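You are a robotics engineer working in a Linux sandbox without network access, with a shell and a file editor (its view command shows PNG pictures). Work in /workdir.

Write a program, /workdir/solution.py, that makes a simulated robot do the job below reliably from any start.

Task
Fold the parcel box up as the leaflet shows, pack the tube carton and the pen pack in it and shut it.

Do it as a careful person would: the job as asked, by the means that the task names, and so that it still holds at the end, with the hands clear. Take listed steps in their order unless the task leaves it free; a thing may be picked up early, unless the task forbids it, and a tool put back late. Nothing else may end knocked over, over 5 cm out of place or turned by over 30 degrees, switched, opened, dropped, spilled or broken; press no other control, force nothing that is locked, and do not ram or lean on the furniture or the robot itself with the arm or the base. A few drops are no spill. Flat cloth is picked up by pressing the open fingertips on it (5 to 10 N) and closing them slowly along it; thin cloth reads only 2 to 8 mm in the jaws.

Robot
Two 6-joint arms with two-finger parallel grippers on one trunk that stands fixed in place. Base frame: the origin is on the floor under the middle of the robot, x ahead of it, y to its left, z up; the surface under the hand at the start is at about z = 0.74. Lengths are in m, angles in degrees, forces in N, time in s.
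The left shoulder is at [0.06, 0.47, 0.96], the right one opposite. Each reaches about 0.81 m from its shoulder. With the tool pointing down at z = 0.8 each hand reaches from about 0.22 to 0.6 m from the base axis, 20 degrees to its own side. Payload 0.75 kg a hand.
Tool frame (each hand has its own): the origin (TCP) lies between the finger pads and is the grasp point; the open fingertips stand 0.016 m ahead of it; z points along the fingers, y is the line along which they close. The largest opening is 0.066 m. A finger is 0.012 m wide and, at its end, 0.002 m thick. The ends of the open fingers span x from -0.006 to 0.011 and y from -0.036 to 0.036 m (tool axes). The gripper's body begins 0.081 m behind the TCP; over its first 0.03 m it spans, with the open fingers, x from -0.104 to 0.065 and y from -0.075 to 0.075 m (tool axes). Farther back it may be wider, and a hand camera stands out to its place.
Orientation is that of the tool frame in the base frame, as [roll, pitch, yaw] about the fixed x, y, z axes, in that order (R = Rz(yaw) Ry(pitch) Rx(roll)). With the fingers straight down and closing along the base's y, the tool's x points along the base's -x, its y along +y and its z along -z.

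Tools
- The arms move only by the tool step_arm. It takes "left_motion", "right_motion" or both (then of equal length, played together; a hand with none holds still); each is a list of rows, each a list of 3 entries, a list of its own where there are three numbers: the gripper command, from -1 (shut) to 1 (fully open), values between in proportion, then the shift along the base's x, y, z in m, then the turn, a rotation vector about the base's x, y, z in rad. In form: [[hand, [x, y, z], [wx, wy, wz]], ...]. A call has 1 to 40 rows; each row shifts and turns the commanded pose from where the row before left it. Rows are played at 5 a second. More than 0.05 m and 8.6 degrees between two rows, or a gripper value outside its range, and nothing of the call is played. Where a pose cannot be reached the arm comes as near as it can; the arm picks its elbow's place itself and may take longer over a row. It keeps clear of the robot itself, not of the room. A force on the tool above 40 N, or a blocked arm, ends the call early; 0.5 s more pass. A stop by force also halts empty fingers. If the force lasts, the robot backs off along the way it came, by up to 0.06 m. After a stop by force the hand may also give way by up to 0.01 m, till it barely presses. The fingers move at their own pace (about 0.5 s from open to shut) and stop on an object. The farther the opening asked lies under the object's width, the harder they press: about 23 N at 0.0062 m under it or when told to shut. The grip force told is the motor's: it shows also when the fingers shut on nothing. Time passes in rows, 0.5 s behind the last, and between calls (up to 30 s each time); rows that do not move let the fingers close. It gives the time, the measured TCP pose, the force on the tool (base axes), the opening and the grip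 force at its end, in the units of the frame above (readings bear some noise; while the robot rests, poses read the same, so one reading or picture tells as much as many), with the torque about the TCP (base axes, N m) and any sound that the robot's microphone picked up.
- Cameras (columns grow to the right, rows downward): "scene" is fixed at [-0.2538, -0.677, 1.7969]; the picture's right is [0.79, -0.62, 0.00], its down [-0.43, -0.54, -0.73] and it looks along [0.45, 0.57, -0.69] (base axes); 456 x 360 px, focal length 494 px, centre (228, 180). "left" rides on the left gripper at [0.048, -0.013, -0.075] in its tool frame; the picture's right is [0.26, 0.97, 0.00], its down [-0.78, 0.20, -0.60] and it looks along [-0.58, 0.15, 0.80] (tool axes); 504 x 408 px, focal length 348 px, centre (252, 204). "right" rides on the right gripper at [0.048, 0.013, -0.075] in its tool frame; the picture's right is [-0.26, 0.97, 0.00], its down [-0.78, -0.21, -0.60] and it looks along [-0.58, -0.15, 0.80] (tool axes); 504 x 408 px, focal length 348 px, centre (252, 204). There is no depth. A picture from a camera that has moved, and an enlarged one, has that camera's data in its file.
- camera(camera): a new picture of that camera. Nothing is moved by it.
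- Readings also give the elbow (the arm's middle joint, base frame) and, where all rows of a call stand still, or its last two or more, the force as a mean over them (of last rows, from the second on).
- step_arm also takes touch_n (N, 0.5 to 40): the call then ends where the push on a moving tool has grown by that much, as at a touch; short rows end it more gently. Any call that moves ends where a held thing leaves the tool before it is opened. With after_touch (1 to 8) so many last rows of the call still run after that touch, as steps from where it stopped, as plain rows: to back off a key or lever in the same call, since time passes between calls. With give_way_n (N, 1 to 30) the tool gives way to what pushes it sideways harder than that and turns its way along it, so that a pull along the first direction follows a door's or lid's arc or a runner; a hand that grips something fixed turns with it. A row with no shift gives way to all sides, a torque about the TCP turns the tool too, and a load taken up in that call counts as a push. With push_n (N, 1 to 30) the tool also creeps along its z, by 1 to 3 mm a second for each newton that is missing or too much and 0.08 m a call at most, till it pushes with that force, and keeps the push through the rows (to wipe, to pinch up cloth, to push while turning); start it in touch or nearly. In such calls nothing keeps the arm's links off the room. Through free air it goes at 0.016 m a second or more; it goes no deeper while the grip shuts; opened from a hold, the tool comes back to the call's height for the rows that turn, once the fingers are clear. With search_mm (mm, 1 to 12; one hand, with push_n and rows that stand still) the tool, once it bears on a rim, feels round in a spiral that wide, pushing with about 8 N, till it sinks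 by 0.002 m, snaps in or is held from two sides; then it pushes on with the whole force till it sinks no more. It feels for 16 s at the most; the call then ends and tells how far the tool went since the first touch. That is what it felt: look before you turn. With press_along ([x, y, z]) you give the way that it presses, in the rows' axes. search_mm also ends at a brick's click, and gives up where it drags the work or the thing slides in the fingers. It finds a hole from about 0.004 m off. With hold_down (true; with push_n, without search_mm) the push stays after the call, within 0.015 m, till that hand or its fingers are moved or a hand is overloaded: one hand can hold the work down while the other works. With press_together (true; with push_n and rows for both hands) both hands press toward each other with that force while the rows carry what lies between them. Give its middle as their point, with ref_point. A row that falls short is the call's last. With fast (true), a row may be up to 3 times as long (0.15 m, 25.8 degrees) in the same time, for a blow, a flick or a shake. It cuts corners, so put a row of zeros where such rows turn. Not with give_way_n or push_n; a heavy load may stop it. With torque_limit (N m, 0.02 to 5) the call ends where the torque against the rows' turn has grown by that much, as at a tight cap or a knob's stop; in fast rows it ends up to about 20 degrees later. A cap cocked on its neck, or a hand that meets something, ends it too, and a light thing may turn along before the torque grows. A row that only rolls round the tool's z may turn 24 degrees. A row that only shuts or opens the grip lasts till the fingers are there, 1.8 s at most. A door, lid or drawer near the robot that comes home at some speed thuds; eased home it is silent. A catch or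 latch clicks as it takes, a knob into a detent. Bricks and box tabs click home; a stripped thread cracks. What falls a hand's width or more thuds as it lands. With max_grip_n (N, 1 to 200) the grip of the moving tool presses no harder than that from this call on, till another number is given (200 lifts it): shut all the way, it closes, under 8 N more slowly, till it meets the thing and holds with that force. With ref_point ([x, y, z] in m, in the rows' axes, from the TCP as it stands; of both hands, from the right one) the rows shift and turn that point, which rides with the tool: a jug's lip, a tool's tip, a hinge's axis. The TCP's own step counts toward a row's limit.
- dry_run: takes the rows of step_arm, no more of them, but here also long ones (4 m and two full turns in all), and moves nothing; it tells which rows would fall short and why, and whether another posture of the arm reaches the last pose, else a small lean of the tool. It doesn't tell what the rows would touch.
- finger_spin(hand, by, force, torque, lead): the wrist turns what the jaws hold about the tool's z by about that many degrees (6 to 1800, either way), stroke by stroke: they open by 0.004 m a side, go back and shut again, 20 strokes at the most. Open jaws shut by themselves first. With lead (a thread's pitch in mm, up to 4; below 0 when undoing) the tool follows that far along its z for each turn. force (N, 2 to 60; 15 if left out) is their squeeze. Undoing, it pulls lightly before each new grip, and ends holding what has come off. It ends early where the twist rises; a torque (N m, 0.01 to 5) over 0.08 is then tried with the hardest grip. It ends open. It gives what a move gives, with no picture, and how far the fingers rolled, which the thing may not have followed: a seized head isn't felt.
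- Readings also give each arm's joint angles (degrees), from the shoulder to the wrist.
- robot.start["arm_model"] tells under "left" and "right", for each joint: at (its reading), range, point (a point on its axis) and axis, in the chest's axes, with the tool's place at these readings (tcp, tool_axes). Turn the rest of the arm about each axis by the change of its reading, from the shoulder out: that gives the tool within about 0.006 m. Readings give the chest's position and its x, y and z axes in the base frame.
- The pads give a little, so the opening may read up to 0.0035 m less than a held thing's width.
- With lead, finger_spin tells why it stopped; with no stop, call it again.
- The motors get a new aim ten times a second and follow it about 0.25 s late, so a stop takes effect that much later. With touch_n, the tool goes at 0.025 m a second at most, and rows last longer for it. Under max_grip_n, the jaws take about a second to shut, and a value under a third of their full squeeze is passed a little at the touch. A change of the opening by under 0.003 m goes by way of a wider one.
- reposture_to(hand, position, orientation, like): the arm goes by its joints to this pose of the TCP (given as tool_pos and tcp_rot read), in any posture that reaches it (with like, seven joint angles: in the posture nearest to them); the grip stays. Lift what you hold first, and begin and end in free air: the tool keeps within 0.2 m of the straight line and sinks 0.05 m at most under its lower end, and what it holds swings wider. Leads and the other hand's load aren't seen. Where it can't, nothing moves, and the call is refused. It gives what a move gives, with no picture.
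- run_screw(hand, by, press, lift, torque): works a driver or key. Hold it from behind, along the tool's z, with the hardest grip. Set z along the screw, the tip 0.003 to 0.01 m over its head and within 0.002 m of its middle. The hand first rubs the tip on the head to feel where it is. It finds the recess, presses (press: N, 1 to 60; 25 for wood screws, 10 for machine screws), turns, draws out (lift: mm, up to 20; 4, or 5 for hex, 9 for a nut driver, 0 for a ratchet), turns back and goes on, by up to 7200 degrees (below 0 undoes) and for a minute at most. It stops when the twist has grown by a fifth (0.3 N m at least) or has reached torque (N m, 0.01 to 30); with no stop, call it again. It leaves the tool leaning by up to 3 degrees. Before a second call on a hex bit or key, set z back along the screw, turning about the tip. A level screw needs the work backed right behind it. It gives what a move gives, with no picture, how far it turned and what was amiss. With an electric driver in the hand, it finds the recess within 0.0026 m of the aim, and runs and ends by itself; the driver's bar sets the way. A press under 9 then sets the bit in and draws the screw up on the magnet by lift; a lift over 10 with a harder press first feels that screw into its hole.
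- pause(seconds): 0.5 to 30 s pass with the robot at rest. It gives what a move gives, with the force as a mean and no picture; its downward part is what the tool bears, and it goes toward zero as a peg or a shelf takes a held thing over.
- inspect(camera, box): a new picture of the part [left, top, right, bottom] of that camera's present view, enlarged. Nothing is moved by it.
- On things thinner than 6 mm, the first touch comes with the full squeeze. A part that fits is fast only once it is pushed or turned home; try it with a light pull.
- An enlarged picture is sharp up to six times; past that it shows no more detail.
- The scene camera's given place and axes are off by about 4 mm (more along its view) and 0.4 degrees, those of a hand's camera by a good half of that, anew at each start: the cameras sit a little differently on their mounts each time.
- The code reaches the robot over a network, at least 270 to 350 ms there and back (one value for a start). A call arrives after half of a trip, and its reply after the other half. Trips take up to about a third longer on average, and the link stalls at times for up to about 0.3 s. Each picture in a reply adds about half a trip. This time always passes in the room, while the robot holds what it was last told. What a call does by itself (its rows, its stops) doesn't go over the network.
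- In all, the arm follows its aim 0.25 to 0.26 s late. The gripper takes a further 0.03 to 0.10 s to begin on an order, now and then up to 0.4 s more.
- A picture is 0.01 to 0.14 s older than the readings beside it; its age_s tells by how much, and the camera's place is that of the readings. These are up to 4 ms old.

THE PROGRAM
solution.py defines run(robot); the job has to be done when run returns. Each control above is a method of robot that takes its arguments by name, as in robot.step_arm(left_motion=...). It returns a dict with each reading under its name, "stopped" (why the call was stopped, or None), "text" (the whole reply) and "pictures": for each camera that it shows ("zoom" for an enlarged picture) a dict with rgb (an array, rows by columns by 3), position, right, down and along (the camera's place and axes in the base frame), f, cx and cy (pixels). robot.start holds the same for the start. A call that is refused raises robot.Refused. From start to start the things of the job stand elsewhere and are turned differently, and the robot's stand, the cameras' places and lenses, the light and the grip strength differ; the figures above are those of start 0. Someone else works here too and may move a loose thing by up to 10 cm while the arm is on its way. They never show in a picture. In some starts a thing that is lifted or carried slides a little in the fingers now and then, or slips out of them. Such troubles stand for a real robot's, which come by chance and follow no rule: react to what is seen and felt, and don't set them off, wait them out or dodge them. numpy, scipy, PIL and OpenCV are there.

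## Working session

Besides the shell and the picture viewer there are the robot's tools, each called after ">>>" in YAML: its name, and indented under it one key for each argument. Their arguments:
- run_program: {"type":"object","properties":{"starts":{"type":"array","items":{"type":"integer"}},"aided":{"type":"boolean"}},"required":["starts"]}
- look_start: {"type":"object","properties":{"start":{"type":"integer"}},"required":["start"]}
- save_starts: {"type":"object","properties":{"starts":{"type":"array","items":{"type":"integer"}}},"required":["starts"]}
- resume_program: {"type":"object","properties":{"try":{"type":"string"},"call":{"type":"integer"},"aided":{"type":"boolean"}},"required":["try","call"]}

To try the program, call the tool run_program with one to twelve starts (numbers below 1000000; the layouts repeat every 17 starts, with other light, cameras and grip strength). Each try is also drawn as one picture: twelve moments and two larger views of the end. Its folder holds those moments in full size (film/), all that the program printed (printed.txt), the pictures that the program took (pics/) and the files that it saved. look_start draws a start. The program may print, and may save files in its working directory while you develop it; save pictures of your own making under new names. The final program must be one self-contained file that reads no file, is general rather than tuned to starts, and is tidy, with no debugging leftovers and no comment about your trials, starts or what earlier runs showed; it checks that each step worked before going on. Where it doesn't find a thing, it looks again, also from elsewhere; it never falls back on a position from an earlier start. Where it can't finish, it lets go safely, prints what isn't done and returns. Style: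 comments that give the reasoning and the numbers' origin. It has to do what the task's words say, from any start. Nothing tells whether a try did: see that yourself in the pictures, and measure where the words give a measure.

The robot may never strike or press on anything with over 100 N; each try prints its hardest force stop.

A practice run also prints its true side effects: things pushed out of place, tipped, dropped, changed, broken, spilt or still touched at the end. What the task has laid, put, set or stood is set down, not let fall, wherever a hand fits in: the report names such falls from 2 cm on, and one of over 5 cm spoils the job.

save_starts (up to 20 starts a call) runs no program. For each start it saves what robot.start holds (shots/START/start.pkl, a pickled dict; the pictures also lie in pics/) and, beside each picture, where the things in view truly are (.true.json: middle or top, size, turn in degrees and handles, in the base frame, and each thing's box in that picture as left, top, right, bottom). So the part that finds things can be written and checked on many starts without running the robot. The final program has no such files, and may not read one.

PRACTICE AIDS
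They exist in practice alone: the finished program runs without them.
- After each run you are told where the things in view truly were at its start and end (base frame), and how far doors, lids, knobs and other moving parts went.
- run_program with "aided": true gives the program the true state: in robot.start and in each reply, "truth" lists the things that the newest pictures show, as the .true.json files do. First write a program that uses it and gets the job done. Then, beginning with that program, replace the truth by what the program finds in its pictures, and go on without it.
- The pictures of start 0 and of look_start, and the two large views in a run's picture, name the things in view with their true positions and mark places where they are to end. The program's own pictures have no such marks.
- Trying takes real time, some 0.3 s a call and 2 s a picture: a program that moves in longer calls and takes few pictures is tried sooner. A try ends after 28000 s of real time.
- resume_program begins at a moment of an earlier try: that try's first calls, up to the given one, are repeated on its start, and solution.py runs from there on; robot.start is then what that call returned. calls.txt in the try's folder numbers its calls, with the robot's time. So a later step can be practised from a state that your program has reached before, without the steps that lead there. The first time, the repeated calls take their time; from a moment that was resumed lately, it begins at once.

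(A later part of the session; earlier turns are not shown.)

>>> run_program:
  starts: [44,48,50,38,51,31,49,35,40,46,47,36]
  aided: true

```text
start 44: the program ran to its end; ended at 1358 s after 518 calls; force stops 0; side effects: none; picture: runs/070_start44/film.png
truly, at the start (base frame, m): parcel box middle [0.289, 0.129, 0.741], turned 178.0 degrees; tube carton middle [0.357, 0.44, 0.749], turned -118.0 degrees; parcel box inside top [0.289, 0.128, 0.743], turned 178.0 degrees; pen pack middle [0.376, -0.247, 0.749], turned 85.0 degrees; parcel box left back ear middle [0.399, 0.021, 0.741], turned to 0.0 degrees (shut 90.0, open 0.0); parcel box left lid wing middle [0.385, -0.081, 0.741], turned to 0.0 degrees (shut 90.0, open 0.0); parcel box back wall middle [0.285, 0.025, 0.741], turned to -0.0 degrees (shut 90.0, open 0.0); parcel box lid middle [0.281, -0.074, 0.741], turned to 0.0 degrees (shut 90.0, open 0.0); parcel box left side middle [0.403, 0.125, 0.741], turned to 0.0 degrees (shut 90.0, open 0.0); parcel box lid flap middle [0.278, -0.168, 0.741], turned to 0.0 degrees (shut 90.0, open 0.0); parcel box right lid wing middle [0.177, -0.073, 0.741], turned to 0.0 degrees (shut 90.0, open 0.0); parcel box right back ear middle [0.171, 0.03, 0.741], turned to 0.0 degrees (shut 90.0, open 0.0); parcel box inner wall middle [0.295, 0.285, 0.741], turned to 0.0 degrees (shut 90.0, open 0.0); parcel box wall top middle [0.294, 0.259, 0.741], turned to -0.0 degrees (shut 90.0, open 0.0); parcel box left front ear middle [0.407, 0.232, 0.741], turned to -0.0 degrees (shut 90.0, open 0.0); parcel box front wall middle [0.293, 0.234, 0.741], turned to -0.0 degrees (shut 90.0, open 0.0)
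truly, at the end (base frame, m): parcel box middle [0.401, 0.042, 0.741], turned -180.0 degrees; parcel box inside top [0.401, 0.04, 0.743], turned -180.0 degrees
truly, parts that move: parcel box left back ear turns from 90 (shut) to 0 (open) degrees: 0 at the start, -11.5 to 151.2 on the way, 89.4 at the end; parcel box left lid wing turns from 90 (shut) to 0 (open) degrees: 0 at the start, 0 to 172 on the way, 98.3 at the end; parcel box back wall turns from 90 (shut) to 0 (open) degrees: -0 at the start, -1.1 to 90.6 on the way, 87.3 at the end; parcel box lid turns from 90 (shut) to 0 (open) degrees: 0 at the start, -0.3 to 94.2 on the way, 94.2 at the end; parcel box left side turns from 90 (shut) to 0 (open) degrees: 0 at the start, 0 to 138.6 on the way, 89 at the end; parcel box lid flap turns from 90 (shut) to 0 (open) degrees: 0 at the start, 0 to 127.5 on the way, 85.4 at the end; parcel box right lid wing turns from 90 (shut) to 0 (open) degrees: 0 at the start, 0 to 160.8 on the way, 94.6 at the end; parcel box right back ear turns from 90 (shut) to 0 (open) degrees: 0 at the start, -28.9 to 150.8 on the way, 89.4 at the end
ALL DONE | END FW=89 WT=87 IW=92 BW=87 LID=94 FL=85 FS=89 FFE=90 FBE=89 FaW=98 NS=90 NFE=90 NBE=89 NW=95 @0.401,0.042,90

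start 48: the program ran to its end; ended at 1398 s after 527 calls; force stops 0; side effects: none; picture: runs/070_start48/film.png
truly, at the start (base frame, m): parcel box middle [0.446, 0.071, 0.741], turned 173.0 degrees; tube carton middle [0.449, 0.378, 0.749], turned -24.0 degrees; parcel box inside top [0.446, 0.069, 0.743], turned 173.0 degrees; pen pack middle [0.358, -0.326, 0.749], turned 150.0 degrees; parcel box right front ear middle [0.346, 0.19, 0.741], turned to -0.0 degrees (shut 90.0, open 0.0); parcel box wall top middle [0.462, 0.2, 0.741], turned to -0.0 degrees (shut 90.0, open 0.0); parcel box front wall middle [0.458, 0.174, 0.741], turned to -0.0 degrees (shut 90.0, open 0.0); parcel box inner wall middle [0.465, 0.225, 0.741], turned to 0.0 degrees (shut 90.0, open 0.0); parcel box right side middle [0.333, 0.084, 0.741], turned to 0.0 degrees (shut 90.0, open 0.0); parcel box right lid wing middle [0.318, -0.122, 0.741], turned to 0.0 degrees (shut 90.0, open 0.0); parcel box lid middle [0.422, -0.131, 0.741], turned to 0.0 degrees (shut 90.0, open 0.0); parcel box right back ear middle [0.321, -0.019, 0.741], turned to 0.0 degrees (shut 90.0, open 0.0); parcel box lid flap middle [0.411, -0.225, 0.741], turned to 0.0 degrees (shut 90.0, open 0.0); parcel box back wall middle [0.434, -0.033, 0.741], turned to -0.0 degrees (shut 90.0, open 0.0); parcel box left front ear middle [0.572, 0.163, 0.741], turned to -0.0 degrees (shut 90.0, open 0.0); parcel box left lid wing middle [0.525, -0.146, 0.741], turned to 0.0 degrees (shut 90.0, open 0.0)
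truly, at the end (base frame, m): parcel box middle [0.393, 0.039, 0.741], turned 180.0 degrees; parcel box inside top [0.393, 0.038, 0.743], turned 180.0 degrees
truly, parts that move: parcel box right front ear turns from 90 (shut) to 0 (open) degrees: -0 at the start, -35.4 to 143.6 on the way, 89.6 at the end; parcel box wall top turns from 90 (shut) to 0 (open) degrees: -0 at the start, -0 to 102 on the way, 86.5 at the end; parcel box front wall turns from 90 (shut) to 0 (open) degrees: -0 at the start, -0.2 to 90.5 on the way, 89.4 at the end; parcel box inner wall turns from 90 (shut) to 0 (open) degrees: 0 at the start, 0 to 108.1 on the way, 92.6 at the end; parcel box right side turns from 90 (shut) to 0 (open) degrees: 0 at the start, 0 to 146.4 on the way, 89.5 at the end; parcel box right lid wing turns from 90 (shut) to 0 (open) degrees: 0 at the start, 0 to 163 on the way, 96.8 at the end; parcel box lid turns from 90 (shut) to 0 (open) degrees: 0 at the start, -0.3 to 93.8 on the way, 93.8 at the end; parcel box right back ear turns from 90 (shut) to 0 (open) degrees: 0 at the start, -27.9 to 151.1 on the way, 89.4 at the end
ALL DONE | END FW=89 WT=86 IW=93 BW=87 LID=94 FL=86 FS=90 FFE=90 FBE=89 FaW=98 NS=90 NFE=90 NBE=89 NW=97 @0.393,0.039,90

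start 50: the program ran to its end; ended at 1329 s after 520 calls; force stops 0; side effects: none; picture: runs/070_start50/film.png
truly, at the start (base frame, m): parcel box middle [0.444, -0.094, 0.741], turned -6.0 degrees; tube carton middle [0.354, 0.364, 0.749], turned -139.0 degrees; parcel box inside top [0.445, -0.092, 0.743], turned -6.0 degrees; pen pack middle [0.421, -0.434, 0.749], turned -175.0 degrees; parcel box left front ear middle [0.32, -0.188, 0.741], turned to -0.0 degrees (shut 90.0, open 0.0); parcel box front wall middle [0.433, -0.198, 0.741], turned to -0.0 degrees (shut 90.0, open 0.0); parcel box wall top middle [0.431, -0.223, 0.741], turned to -0.0 degrees (shut 90.0, open 0.0); parcel box inner wall middle [0.428, -0.249, 0.741], turned to 0.0 degrees (shut 90.0, open 0.0); parcel box left lid wing middle [0.362, 0.122, 0.741], turned to 0.0 degrees (shut 90.0, open 0.0); parcel box left side middle [0.331, -0.082, 0.741], turned to 0.0 degrees (shut 90.0, open 0.0); parcel box left back ear middle [0.342, 0.021, 0.741], turned to 0.0 degrees (shut 90.0, open 0.0); parcel box lid middle [0.466, 0.108, 0.741], turned to 0.0 degrees (shut 90.0, open 0.0); parcel box back wall middle [0.455, 0.01, 0.741], turned to -0.0 degrees (shut 90.0, open 0.0); parcel box right front ear middle [0.547, -0.212, 0.741], turned to -0.0 degrees (shut 90.0, open 0.0); parcel box lid flap middle [0.475, 0.202, 0.741], turned to 0.0 degrees (shut 90.0, open 0.0); parcel box right side middle [0.558, -0.106, 0.741], turned to 0.0 degrees (shut 90.0, open 0.0)
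truly, at the end (base frame, m): parcel box wall top middle [0.396, -0.113, 0.787], turned to 87.1 degrees (shut 90.0, open 0.0); parcel box front wall middle [0.396, -0.116, 0.764], turned to 89.4 degrees (shut 90.0, open 0.0); parcel box inner wall middle [0.396, -0.109, 0.765], turned to 92.0 degrees (shut 90.0, open 0.0)
truly, parts that move: parcel box left front ear turns from 90 (shut) to 0 (open) degrees: -0 at the start, -32.7 to 142.9 on the way, 89.6 at the end; parcel box front wall turns from 90 (shut) to 0 (open) degrees: -0 at the start, -0.2 to 90.8 on the way, 89.4 at the end; parcel box wall top turns from 90 (shut) to 0 (open) degrees: -0 at the start, -0 to 100.3 on the way, 87.1 at the end; parcel box inner wall turns from 90 (shut) to 0 (open) degrees: 0 at the start, 0 to 108.7 on the way, 92 at the end; parcel box left lid wing turns from 90 (shut) to 0 (open) degrees: 0 at the start, 0 to 164.3 on the way, 96.6 at the end; parcel box left side turns from 90 (shut) to 0 (open) degrees: 0 at the start, 0 to 145.1 on the way, 89.4 at the end; parcel box left back ear turns from 90 (shut) to 0 (open) degrees: 0 at the start, -24.8 to 150.1 on the way, 89.4 at the end; parcel box lid turns from 90 (shut) to 0 (open) degrees: 0 at the start, -0.4 to 93.6 on the way, 93.6 at the end
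ALL DONE | END FW=89 WT=87 IW=92 BW=88 LID=94 FL=86 FS=89 FFE=90 FBE=91 FaW=99 NS=89 NFE=90 NBE=89 NW=97 @0.396,-0.034,-90

start 38: the program ran to its end; ended at 1365 s after 523 calls; force stops 0; side effects: none; picture: runs/070_start38/film.png
truly, at the start (base frame, m): parcel box middle [0.37, 0.096, 0.741], turned 147.0 degrees; tube carton middle [0.336, 0.452, 0.749], turned -32.0 degrees; parcel box inside top [0.369, 0.094, 0.743], turned 147.0 degrees; pen pack middle [0.405, -0.34, 0.749], turned -98.0 degrees; parcel box lid middle [0.259, -0.075, 0.741], turned to 0.0 degrees (shut 90.0, open 0.0); parcel box right front ear middle [0.332, 0.247, 0.741], turned to -0.0 degrees (shut 90.0, open 0.0); parcel box back wall middle [0.313, 0.008, 0.741], turned to -0.0 degrees (shut 90.0, open 0.0); parcel box left lid wing middle [0.345, -0.134, 0.741], turned to 0.0 degrees (shut 90.0, open 0.0); parcel box front wall middle [0.426, 0.183, 0.741], turned to -0.0 degrees (shut 90.0, open 0.0); parcel box wall top middle [0.44, 0.205, 0.741], turned to -0.0 degrees (shut 90.0, open 0.0); parcel box inner wall middle [0.454, 0.226, 0.741], turned to 0.0 degrees (shut 90.0, open 0.0); parcel box lid flap middle [0.208, -0.154, 0.741], turned to 0.0 degrees (shut 90.0, open 0.0); parcel box left back ear middle [0.409, -0.053, 0.741], turned to 0.0 degrees (shut 90.0, open 0.0); parcel box left side middle [0.465, 0.034, 0.741], turned to 0.0 degrees (shut 90.0, open 0.0); parcel box left front ear middle [0.523, 0.124, 0.741], turned to -0.0 degrees (shut 90.0, open 0.0); parcel box leaflet middle [0.673, 0.069, 0.873], turned -89.0 degrees
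truly, at the end (base frame, m): parcel box middle [0.39, 0.036, 0.741], turned -179.0 degrees; parcel box inside top [0.39, 0.034, 0.743], turned -179.0 degrees
truly, parts that move: parcel box lid turns from 90 (shut) to 0 (open) degrees: 0 at the start, -0.4 to 93.8 on the way, 93.8 at the end; parcel box right front ear turns from 90 (shut) to 0 (open) degrees: -0 at the start, -36.3 to 142.9 on the way, 89.6 at the end; parcel box back wall turns from 90 (shut) to 0 (open) degrees: -0 at the start, -1 to 90.6 on the way, 87.3 at the end; parcel box left lid wing turns from 90 (shut) to 0 (open) degrees: 0 at the start, 0 to 171.8 on the way, 97.9 at the end; parcel box front wall turns from 90 (shut) to 0 (open) degrees: -0 at the start, -0.1 to 90.4 on the way, 89.3 at the end; parcel box wall top turns from 90 (shut) to 0 (open) degrees: -0 at the start, -0 to 103.3 on the way, 88.5 at the end; parcel box inner wall turns from 90 (shut) to 0 (open) degrees: 0 at the start, 0 to 107.6 on the way, 90.6 at the end; parcel box lid flap turns from 90 (shut) to 0 (open) degrees: 0 at the start, 0 to 133.2 on the way, 85.8 at the end
ALL DONE | END FW=89 WT=88 IW=91 BW=87 LID=94 FL=86 FS=90 FFE=90 FBE=89 FaW=98 NS=90 NFE=90 NBE=90 NW=93 @0.390,0.036,91

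start 51: the program ran to its end; ended at 1594 s after 602 calls; force stops 0; side effects: none; picture: runs/070_start51/film.png
truly, at the start (base frame, m): parcel box middle [0.346, 0.224, 0.741], turned -174.0 degrees; tube carton middle [0.379, 0.504, 0.749], turned 63.0 degrees; parcel box inside top [0.346, 0.223, 0.743], turned -174.0 degrees; pen pack middle [0.402, -0.307, 0.749], turned -64.0 degrees; parcel box inner wall middle [0.33, 0.379, 0.741], turned to 0.0 degrees (shut 90.0, open 0.0); parcel box right lid wing middle [0.264, 0.008, 0.741], turned to 0.0 degrees (shut 90.0, open 0.0); parcel box wall top middle [0.333, 0.354, 0.741], turned to -0.0 degrees (shut 90.0, open 0.0); parcel box lid middle [0.367, 0.022, 0.741], turned to 0.0 degrees (shut 90.0, open 0.0); parcel box front wall middle [0.335, 0.328, 0.741], turned to -0.0 degrees (shut 90.0, open 0.0); parcel box left front ear middle [0.449, 0.342, 0.741], turned to -0.0 degrees (shut 90.0, open 0.0); parcel box lid flap middle [0.377, -0.072, 0.741], turned to 0.0 degrees (shut 90.0, open 0.0); parcel box right back ear middle [0.244, 0.109, 0.741], turned to 0.0 degrees (shut 90.0, open 0.0); parcel box back wall middle [0.357, 0.121, 0.741], turned to -0.0 degrees (shut 90.0, open 0.0); parcel box left lid wing middle [0.471, 0.03, 0.741], turned to 0.0 degrees (shut 90.0, open 0.0); parcel box right front ear middle [0.222, 0.319, 0.741], turned to -0.0 degrees (shut 90.0, open 0.0); parcel box left side middle [0.46, 0.236, 0.741], turned to 0.0 degrees (shut 90.0, open 0.0)
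truly, at the end (base frame, m): parcel box inside top [0.406, 0.03, 0.743], turned -179.0 degrees; yellow painting shirt middle [0.639, 0.531, 0.778], its own corners (two of the hem, then the upper outer ends) [[0.661, 0.561, 0.745], [0.652, 0.503, 0.745], [0.671, 0.437, 0.745], [0.596, 0.582, 0.745]], the middle of its top edge [0.635, 0.496, 0.804], 17% lying open
truly, parts that move: parcel box inner wall turns from 90 (shut) to 0 (open) degrees: 0 at the start, 0 to 105.8 on the way, 93.1 at the end; parcel box right lid wing turns from 90 (shut) to 0 (open) degrees: 0 at the start, 0 to 159 on the way, 94.3 at the end; parcel box wall top turns from 90 (shut) to 0 (open) degrees: -0 at the start, -0 to 99.9 on the way, 86 at the end; parcel box lid turns from 90 (shut) to 0 (open) degrees: 0 at the start, -0.4 to 94.1 on the way, 94.1 at the end; parcel box front wall turns from 90 (shut) to 0 (open) degrees: -0 at the start, -0.2 to 90.8 on the way, 89.4 at the end; parcel box left front ear turns from 90 (shut) to 0 (open) degrees: -0 at the start, -50.4 to 142.8 on the way, 89.6 at the end; parcel box lid flap turns from 90 (shut) to 0 (open) degrees: 0 at the start, 0 to 130.5 on the way, 85.5 at the end; parcel box right back ear turns from 90 (shut) to 0 (open) degrees: 0 at the start, -39.6 to 151.6 on the way, 89.4 at the end
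ALL DONE | END FW=89 WT=86 IW=93 BW=87 LID=94 FL=86 FS=90 FFE=90 FBE=89 FaW=98 NS=90 NFE=90 NBE=89 NW=94 @0.406,0.032,91

start 31: the program ran to its end; ended at 1388 s after 538 calls; force stops 0; side effects: none; picture: runs/070_start31/film.png
truly, at the start (base frame, m): parcel box middle [0.446, 0.071, 0.741], turned 173.0 degrees; tube carton middle [0.449, 0.378, 0.749], turned -24.0 degrees; parcel box inside top [0.446, 0.069, 0.743], turned 173.0 degrees; pen pack middle [0.358, -0.326, 0.749], turned 150.0 degrees; parcel box right lid wing middle [0.318, -0.122, 0.741], turned to 0.0 degrees (shut 90.0, open 0.0); parcel box right front ear middle [0.346, 0.19, 0.741], turned to -0.0 degrees (shut 90.0, open 0.0); parcel box lid middle [0.422, -0.131, 0.741], turned to 0.0 degrees (shut 90.0, open 0.0); parcel box right back ear middle [0.321, -0.019, 0.741], turned to 0.0 degrees (shut 90.0, open 0.0); parcel box wall top middle [0.462, 0.2, 0.741], turned to -0.0 degrees (shut 90.0, open 0.0); parcel box front wall middle [0.459, 0.174, 0.741], turned to -0.0 degrees (shut 90.0, open 0.0); parcel box back wall middle [0.434, -0.033, 0.741], turned to -0.0 degrees (shut 90.0, open 0.0); parcel box inner wall middle [0.465, 0.225, 0.741], turned to 0.0 degrees (shut 90.0, open 0.0); parcel box lid flap middle [0.411, -0.225, 0.741], turned to 0.0 degrees (shut 90.0, open 0.0); parcel box right side middle [0.333, 0.084, 0.741], turned to 0.0 degrees (shut 90.0, open 0.0); parcel box left lid wing middle [0.525, -0.147, 0.741], turned to 0.0 degrees (shut 90.0, open 0.0); parcel box left front ear middle [0.572, 0.163, 0.741], turned to -0.0 degrees (shut 90.0, open 0.0)
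truly, at the end (base frame, m): parcel box inside top [0.392, 0.023, 0.743], turned -180.0 degrees
truly, parts that move: parcel box right lid wing turns from 90 (shut) to 0 (open) degrees: 0 at the start, 0 to 159.8 on the way, 93.7 at the end; parcel box right front ear turns from 90 (shut) to 0 (open) degrees: -0 at the start, -33 to 143.4 on the way, 89.6 at the end; parcel box lid turns from 90 (shut) to 0 (open) degrees: 0 at the start, -0.4 to 94.2 on the way, 94.1 at the end; parcel box right back ear turns from 90 (shut) to 0 (open) degrees: 0 at the start, -22.4 to 152.1 on the way, 89.6 at the end; parcel box wall top turns from 90 (shut) to 0 (open) degrees: -0 at the start, -0 to 103.4 on the way, 88.7 at the end; parcel box front wall turns from 90 (shut) to 0 (open) degrees: -0 at the start, -0.2 to 90 on the way, 89.3 at the end; parcel box back wall turns from 90 (shut) to 0 (open) degrees: -0 at the start, -0.7 to 90.6 on the way, 87.3 at the end; parcel box inner wall turns from 90 (shut) to 0 (open) degrees: 0 at the start, 0 to 107.1 on the way, 90.3 at the end
ALL DONE | END FW=89 WT=89 IW=90 BW=87 LID=94 FL=86 FS=90 FFE=90 FBE=89 FaW=98 NS=90 NFE=90 NBE=90 NW=94 @0.392,0.025,90

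start 49: the program ran to its end; ended at 1458 s after 556 calls; force stops 0; side effects: none; picture: runs/070_start49/film.png
truly, at the start (base frame, m): parcel box middle [0.41, -0.076, 0.741], turned 30.0 degrees; tube carton middle [0.329, 0.355, 0.749], turned -30.0 degrees; parcel box inside top [0.409, -0.075, 0.743], turned 30.0 degrees; pen pack middle [0.338, -0.344, 0.749], turned -99.0 degrees; parcel box left front ear middle [0.365, -0.226, 0.741], turned to -0.0 degrees (shut 90.0, open 0.0); parcel box left side middle [0.311, -0.134, 0.741], turned to 0.0 degrees (shut 90.0, open 0.0); parcel box front wall middle [0.462, -0.166, 0.741], turned to -0.0 degrees (shut 90.0, open 0.0); parcel box wall top middle [0.476, -0.189, 0.741], turned to -0.0 degrees (shut 90.0, open 0.0); parcel box inner wall middle [0.488, -0.211, 0.741], turned to 0.0 degrees (shut 90.0, open 0.0); parcel box left back ear middle [0.259, -0.045, 0.741], turned to 0.0 degrees (shut 90.0, open 0.0); parcel box back wall middle [0.357, 0.013, 0.741], turned to -0.0 degrees (shut 90.0, open 0.0); parcel box lid middle [0.307, 0.099, 0.741], turned to 0.0 degrees (shut 90.0, open 0.0); parcel box right front ear middle [0.562, -0.111, 0.741], turned to -0.0 degrees (shut 90.0, open 0.0); parcel box left lid wing middle [0.215, 0.049, 0.741], turned to 0.0 degrees (shut 90.0, open 0.0); parcel box right side middle [0.508, -0.019, 0.741], turned to 0.0 degrees (shut 90.0, open 0.0); parcel box lid flap middle [0.259, 0.18, 0.741], turned to 0.0 degrees (shut 90.0, open 0.0)
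truly, at the end (base frame, m): parcel box wall top middle [0.382, -0.113, 0.787], turned to 89.1 degrees (shut 90.0, open 0.0); parcel box front wall middle [0.382, -0.117, 0.764], turned to 89.3 degrees (shut 90.0, open 0.0); parcel box inner wall middle [0.382, -0.11, 0.764], turned to 90.0 degrees (shut 90.0, open 0.0)
truly, parts that move: parcel box left front ear turns from 90 (shut) to 0 (open) degrees: -0 at the start, -34.4 to 142.8 on the way, 89.6 at the end; parcel box left side turns from 90 (shut) to 0 (open) degrees: 0 at the start, 0 to 146 on the way, 89.5 at the end; parcel box front wall turns from 90 (shut) to 0 (open) degrees: -0 at the start, -0.2 to 90.5 on the way, 89.3 at the end; parcel box wall top turns from 90 (shut) to 0 (open) degrees: -0 at the start, -0 to 103.5 on the way, 89.1 at the end; parcel box inner wall turns from 90 (shut) to 0 (open) degrees: 0 at the start, 0 to 105.9 on the way, 90 at the end; parcel box left back ear turns from 90 (shut) to 0 (open) degrees: 0 at the start, -27.5 to 151.5 on the way, 89.9 at the end; parcel box back wall turns from 90 (shut) to 0 (open) degrees: -0 at the start, -5.3 to 90.6 on the way, 87.3 at the end; parcel box lid turns from 90 (shut) to 0 (open) degrees: 0 at the start, -3 to 93.5 on the way, 93.5 at the end
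ALL DONE | END FW=89 WT=89 IW=90 BW=87 LID=94 FL=86 FS=89 FFE=90 FBE=89 FaW=98 NS=90 NFE=90 NBE=90 NW=90 @0.384,-0.035,-91

start 35: the program ran to its end; ended at 1427 s after 548 calls; force stops 0; side effects: none; picture: runs/070_start35/film.png
truly, at the start (base frame, m): parcel box middle [0.424, 0.027, 0.741], turned 172.0 degrees; tube carton middle [0.349, 0.321, 0.749], turned -64.0 degrees; parcel box inside top [0.424, 0.025, 0.743], turned 172.0 degrees; pen pack middle [0.441, -0.358, 0.749], turned 44.0 degrees; parcel box right lid wing middle [0.294, -0.164, 0.741], turned to 0.0 degrees (shut 90.0, open 0.0); parcel box right back ear middle [0.298, -0.061, 0.741], turned to 0.0 degrees (shut 90.0, open 0.0); parcel box lid middle [0.398, -0.175, 0.741], turned to 0.0 degrees (shut 90.0, open 0.0); parcel box back wall middle [0.411, -0.077, 0.741], turned to -0.0 degrees (shut 90.0, open 0.0); parcel box lid flap middle [0.385, -0.269, 0.741], turned to 0.0 degrees (shut 90.0, open 0.0); parcel box right side middle [0.311, 0.042, 0.741], turned to 0.0 degrees (shut 90.0, open 0.0); parcel box left lid wing middle [0.501, -0.191, 0.741], turned to 0.0 degrees (shut 90.0, open 0.0); parcel box right front ear middle [0.326, 0.148, 0.741], turned to -0.0 degrees (shut 90.0, open 0.0); parcel box inner wall middle [0.445, 0.181, 0.741], turned to 0.0 degrees (shut 90.0, open 0.0); parcel box left back ear middle [0.524, -0.091, 0.741], turned to 0.0 degrees (shut 90.0, open 0.0); parcel box wall top middle [0.442, 0.156, 0.741], turned to -0.0 degrees (shut 90.0, open 0.0); parcel box front wall middle [0.438, 0.13, 0.741], turned to -0.0 degrees (shut 90.0, open 0.0)
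truly, at the end (base frame, m): parcel box middle [0.394, 0.034, 0.741], turned -180.0 degrees; parcel box inside top [0.394, 0.032, 0.743], turned -180.0 degrees
truly, parts that move: parcel box right lid wing turns from 90 (shut) to 0 (open) degrees: 0 at the start, 0 to 164.7 on the way, 97 at the end; parcel box right back ear turns from 90 (shut) to 0 (open) degrees: 0 at the start, -35.4 to 151.2 on the way, 89.5 at the end; parcel box lid turns from 90 (shut) to 0 (open) degrees: 0 at the start, -0.4 to 93.8 on the way, 93.8 at the end; parcel box back wall turns from 90 (shut) to 0 (open) degrees: -0 at the start, -1.1 to 90.6 on the way, 87.3 at the end; parcel box lid flap turns from 90 (shut) to 0 (open) degrees: 0 at the start, 0 to 134.9 on the way, 85.8 at the end; parcel box right side turns from 90 (shut) to 0 (open) degrees: 0 at the start, 0 to 148.2 on the way, 90.1 at the end; parcel box left lid wing turns from 90 (shut) to 0 (open) degrees: 0 at the start, 0 to 172 on the way, 99.4 at the end; parcel box right front ear turns from 90 (shut) to 0 (open) degrees: -0 at the start, -39.2 to 143 on the way, 89.6 at the end
ALL DONE | END FW=89 WT=88 IW=92 BW=87 LID=94 FL=86 FS=89 FFE=90 FBE=89 FaW=99 NS=90 NFE=90 NBE=90 NW=97 @0.394,0.034,90

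start 40: the program ran to its end; ended at 1436 s after 553 calls; force stops 1, the hardest at 40 N; side effects: none; picture: runs/070_start40/film.png
truly, at the start (base frame, m): parcel box middle [0.431, 0.041, 0.741], turned 158.0 degrees; tube carton middle [0.367, 0.386, 0.749], turned 37.0 degrees; parcel box inside top [0.43, 0.04, 0.743], turned 158.0 degrees; pen pack middle [0.467, -0.343, 0.749], turned -60.0 degrees; parcel box lid middle [0.354, -0.147, 0.741], turned to 0.0 degrees (shut 90.0, open 0.0); parcel box inner wall middle [0.49, 0.185, 0.741], turned to 0.0 degrees (shut 90.0, open 0.0); parcel box back wall middle [0.391, -0.055, 0.741], turned to -0.0 degrees (shut 90.0, open 0.0); parcel box wall top middle [0.48, 0.162, 0.741], turned to -0.0 degrees (shut 90.0, open 0.0); parcel box right front ear middle [0.366, 0.183, 0.741], turned to -0.0 degrees (shut 90.0, open 0.0); parcel box right back ear middle [0.286, -0.012, 0.741], turned to 0.0 degrees (shut 90.0, open 0.0); parcel box lid flap middle [0.318, -0.234, 0.741], turned to 0.0 degrees (shut 90.0, open 0.0); parcel box front wall middle [0.47, 0.138, 0.741], turned to -0.0 degrees (shut 90.0, open 0.0); parcel box left lid wing middle [0.449, -0.189, 0.741], turned to 0.0 degrees (shut 90.0, open 0.0); parcel box left back ear middle [0.497, -0.098, 0.741], turned to 0.0 degrees (shut 90.0, open 0.0); parcel box right side middle [0.325, 0.085, 0.741], turned to 0.0 degrees (shut 90.0, open 0.0); parcel box left front ear middle [0.577, 0.097, 0.741], turned to -0.0 degrees (shut 90.0, open 0.0)
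truly, at the end (base frame, m): parcel box middle [0.392, 0.038, 0.741], turned 180.0 degrees; parcel box inside top [0.392, 0.037, 0.743], turned 180.0 degrees
truly, parts that move: parcel box lid turns from 90 (shut) to 0 (open) degrees: 0 at the start, -0.4 to 93.8 on the way, 93.8 at the end; parcel box inner wall turns from 90 (shut) to 0 (open) degrees: 0 at the start, -1.2 to 108.1 on the way, 91.9 at the end; parcel box back wall turns from 90 (shut) to 0 (open) degrees: -0 at the start, -1.3 to 90.6 on the way, 87.3 at the end; parcel box wall top turns from 90 (shut) to 0 (open) degrees: -0 at the start, -0 to 107.8 on the way, 87.2 at the end; parcel box right front ear turns from 90 (shut) to 0 (open) degrees: -0 at the start, -33.4 to 143.8 on the way, 89.6 at the end; parcel box right back ear turns from 90 (shut) to 0 (open) degrees: 0 at the start, -29.1 to 150.9 on the way, 89.4 at the end; parcel box lid flap turns from 90 (shut) to 0 (open) degrees: 0 at the start, 0 to 135 on the way, 85.9 at the end; parcel box front wall turns from 90 (shut) to 0 (open) degrees: -0 at the start, -0.1 to 90.8 on the way, 89.4 at the end
ALL DONE | END FW=89 WT=87 IW=92 BW=87 LID=94 FL=86 FS=90 FFE=90 FBE=89 FaW=100 NS=90 NFE=90 NBE=89 NW=98 @0.392,0.038,90

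start 46: the program ran to its end; ended at 1468 s after 558 calls; force stops 1, the hardest at 44 N; side effects: none; picture: runs/070_start46/film.png
truly, at the start (base frame, m): parcel box middle [0.403, 0.109, 0.741], turned 148.0 degrees; tube carton middle [0.506, 0.403, 0.749], turned -112.0 degrees; parcel box inside top [0.402, 0.108, 0.743], turned 148.0 degrees; pen pack middle [0.338, -0.331, 0.749], turned -57.0 degrees; parcel box right front ear middle [0.362, 0.26, 0.741], turned to -0.0 degrees (shut 90.0, open 0.0); parcel box lid middle [0.297, -0.064, 0.741], turned to 0.0 degrees (shut 90.0, open 0.0); parcel box right side middle [0.306, 0.169, 0.741], turned to 0.0 degrees (shut 90.0, open 0.0); parcel box back wall middle [0.348, 0.021, 0.741], turned to -0.0 degrees (shut 90.0, open 0.0); parcel box front wall middle [0.458, 0.198, 0.741], turned to -0.0 degrees (shut 90.0, open 0.0); parcel box wall top middle [0.471, 0.22, 0.741], turned to -0.0 degrees (shut 90.0, open 0.0); parcel box lid flap middle [0.247, -0.144, 0.741], turned to 0.0 degrees (shut 90.0, open 0.0); parcel box inner wall middle [0.485, 0.242, 0.741], turned to 0.0 degrees (shut 90.0, open 0.0); parcel box left lid wing middle [0.384, -0.121, 0.741], turned to 0.0 degrees (shut 90.0, open 0.0); parcel box left back ear middle [0.446, -0.039, 0.741], turned to 0.0 degrees (shut 90.0, open 0.0); parcel box left front ear middle [0.556, 0.141, 0.741], turned to -0.0 degrees (shut 90.0, open 0.0); parcel box left side middle [0.5, 0.049, 0.741], turned to 0.0 degrees (shut 90.0, open 0.0)
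truly, at the end (base frame, m): 
truly, parts that move: parcel box right front ear turns from 90 (shut) to 0 (open) degrees: -0 at the start, -29.2 to 142.5 on the way, 89.6 at the end; parcel box lid turns from 90 (shut) to 0 (open) degrees: 0 at the start, -0.3 to 93.7 on the way, 93.7 at the end; parcel box right side turns from 90 (shut) to 0 (open) degrees: 0 at the start, 0 to 139.4 on the way, 90.4 at the end; parcel box back wall turns from 90 (shut) to 0 (open) degrees: -0 at the start, -1 to 90.6 on the way, 87.6 at the end; parcel box front wall turns from 90 (shut) to 0 (open) degrees: -0 at the start, -0.1 to 91 on the way, 89.4 at the end; parcel box wall top turns from 90 (shut) to 0 (open) degrees: -0 at the start, -0 to 102.4 on the way, 84.9 at the end; parcel box lid flap turns from 90 (shut) to 0 (open) degrees: 0 at the start, 0 to 127.2 on the way, 86 at the end; parcel box inner wall turns from 90 (shut) to 0 (open) degrees: 0 at the start, -0.5 to 107.9 on the way, 94.1 at the end
ALL DONE | END FW=89 WT=85 IW=94 BW=88 LID=94 FL=86 FS=89 FFE=90 FBE=90 FaW=96 NS=90 NFE=90 NBE=90 NW=94 @0.391,0.036,90

start 47: the program ran to its end; ended at 1427 s after 542 calls; force stops 0; side effects: none; picture: runs/070_start47/film.png
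truly, at the start (base frame, m): parcel box middle [0.415, 0.093, 0.741], turned 170.0 degrees; tube carton middle [0.453, 0.344, 0.749], turned -149.0 degrees; parcel box inside top [0.414, 0.092, 0.743], turned 170.0 degrees; pen pack middle [0.489, -0.32, 0.749], turned -141.0 degrees; parcel box right front ear middle [0.32, 0.218, 0.741], turned to -0.0 degrees (shut 90.0, open 0.0); parcel box right lid wing middle [0.277, -0.093, 0.741], turned to 0.0 degrees (shut 90.0, open 0.0); parcel box wall top middle [0.436, 0.222, 0.741], turned to -0.0 degrees (shut 90.0, open 0.0); parcel box front wall middle [0.432, 0.196, 0.741], turned to -0.0 degrees (shut 90.0, open 0.0); parcel box inner wall middle [0.441, 0.247, 0.741], turned to 0.0 degrees (shut 90.0, open 0.0); parcel box right back ear middle [0.285, 0.01, 0.741], turned to 0.0 degrees (shut 90.0, open 0.0); parcel box lid middle [0.381, -0.107, 0.741], turned to 0.0 degrees (shut 90.0, open 0.0); parcel box right side middle [0.302, 0.112, 0.741], turned to 0.0 degrees (shut 90.0, open 0.0); parcel box back wall middle [0.397, -0.01, 0.741], turned to -0.0 degrees (shut 90.0, open 0.0); parcel box lid flap middle [0.365, -0.2, 0.741], turned to 0.0 degrees (shut 90.0, open 0.0); parcel box left front ear middle [0.545, 0.179, 0.741], turned to -0.0 degrees (shut 90.0, open 0.0); parcel box left lid wing middle [0.483, -0.127, 0.741], turned to 0.0 degrees (shut 90.0, open 0.0)
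truly, at the end (base frame, m): parcel box inside top [0.389, 0.038, 0.743], turned -179.0 degrees
truly, parts that move: parcel box right front ear turns from 90 (shut) to 0 (open) degrees: -0 at the start, -35 to 144.2 on the way, 89.6 at the end; parcel box right lid wing turns from 90 (shut) to 0 (open) degrees: 0 at the start, 0 to 164.1 on the way, 96.9 at the end; parcel box wall top turns from 90 (shut) to 0 (open) degrees: -0 at the start, -0 to 101.1 on the way, 85.4 at the end; parcel box front wall turns from 90 (shut) to 0 (open) degrees: -0 at the start, -0.1 to 90.7 on the way, 89.4 at the end; parcel box inner wall turns from 90 (shut) to 0 (open) degrees: 0 at the start, -0.4 to 108.2 on the way, 93.7 at the end; parcel box right back ear turns from 90 (shut) to 0 (open) degrees: 0 at the start, -24.4 to 150.7 on the way, 89.4 at the end; parcel box lid turns from 90 (shut) to 0 (open) degrees: 0 at the start, -0.4 to 93.9 on the way, 93.9 at the end; parcel box right side turns from 90 (shut) to 0 (open) degrees: 0 at the start, 0 to 144.9 on the way, 89.8 at the end
ALL DONE | END FW=89 WT=85 IW=94 BW=87 LID=94 FL=86 FS=89 FFE=90 FBE=89 FaW=98 NS=90 NFE=90 NBE=89 NW=97 @0.389,0.040,91

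start 36: the program ran to its end; ended at 1426 s after 549 calls; force stops 0; side effects: none; picture: runs/070_start36/film.png
truly, at the start (base frame, m): parcel box middle [0.446, 0.064, 0.741], turned 171.0 degrees; tube carton middle [0.328, 0.384, 0.749], turned -169.0 degrees; parcel box inside top [0.446, 0.063, 0.743], turned 171.0 degrees; pen pack middle [0.369, -0.331, 0.749], turned 126.0 degrees; parcel box right lid wing middle [0.313, -0.124, 0.741], turned to 0.0 degrees (shut 90.0, open 0.0); parcel box lid middle [0.416, -0.137, 0.741], turned to 0.0 degrees (shut 90.0, open 0.0); parcel box right back ear middle [0.318, -0.021, 0.741], turned to 0.0 degrees (shut 90.0, open 0.0); parcel box right front ear middle [0.349, 0.187, 0.741], turned to -0.0 degrees (shut 90.0, open 0.0); parcel box right side middle [0.333, 0.081, 0.741], turned to 0.0 degrees (shut 90.0, open 0.0); parcel box back wall middle [0.431, -0.039, 0.741], turned to -0.0 degrees (shut 90.0, open 0.0); parcel box lid flap middle [0.402, -0.23, 0.741], turned to 0.0 degrees (shut 90.0, open 0.0); parcel box front wall middle [0.462, 0.168, 0.741], turned to -0.0 degrees (shut 90.0, open 0.0); parcel box wall top middle [0.466, 0.193, 0.741], turned to -0.0 degrees (shut 90.0, open 0.0); parcel box inner wall middle [0.469, 0.218, 0.741], turned to 0.0 degrees (shut 90.0, open 0.0); parcel box left lid wing middle [0.519, -0.155, 0.741], turned to 0.0 degrees (shut 90.0, open 0.0); parcel box left back ear middle [0.544, -0.055, 0.741], turned to 0.0 degrees (shut 90.0, open 0.0)
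truly, at the end (base frame, m): parcel box middle [0.396, 0.033, 0.741], turned -179.0 degrees; parcel box inside top [0.396, 0.031, 0.743], turned -179.0 degrees
truly, parts that move: parcel box right lid wing turns from 90 (shut) to 0 (open) degrees: 0 at the start, 0 to 163.7 on the way, 96.5 at the end; parcel box lid turns from 90 (shut) to 0 (open) degrees: 0 at the start, -0.4 to 94.3 on the way, 94.3 at the end; parcel box right back ear turns from 90 (shut) to 0 (open) degrees: 0 at the start, -27.4 to 150.8 on the way, 89.4 at the end; parcel box right front ear turns from 90 (shut) to 0 (open) degrees: -0 at the start, -36.4 to 143.8 on the way, 89.6 at the end; parcel box right side turns from 90 (shut) to 0 (open) degrees: 0 at the start, 0 to 146.1 on the way, 89.6 at the end; parcel box back wall turns from 90 (shut) to 0 (open) degrees: -0 at the start, -1 to 90.6 on the way, 87.3 at the end; parcel box lid flap turns from 90 (shut) to 0 (open) degrees: 0 at the start, 0 to 130.7 on the way, 85.4 at the end; parcel box front wall turns from 90 (shut) to 0 (open) degrees: -0 at the start, -0.1 to 91 on the way, 89.3 at the end
ALL DONE | END FW=89 WT=88 IW=92 BW=87 LID=94 FL=85 FS=89 FFE=90 FBE=89 FaW=99 NS=90 NFE=90 NBE=89 NW=96 @0.396,0.033,91
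```

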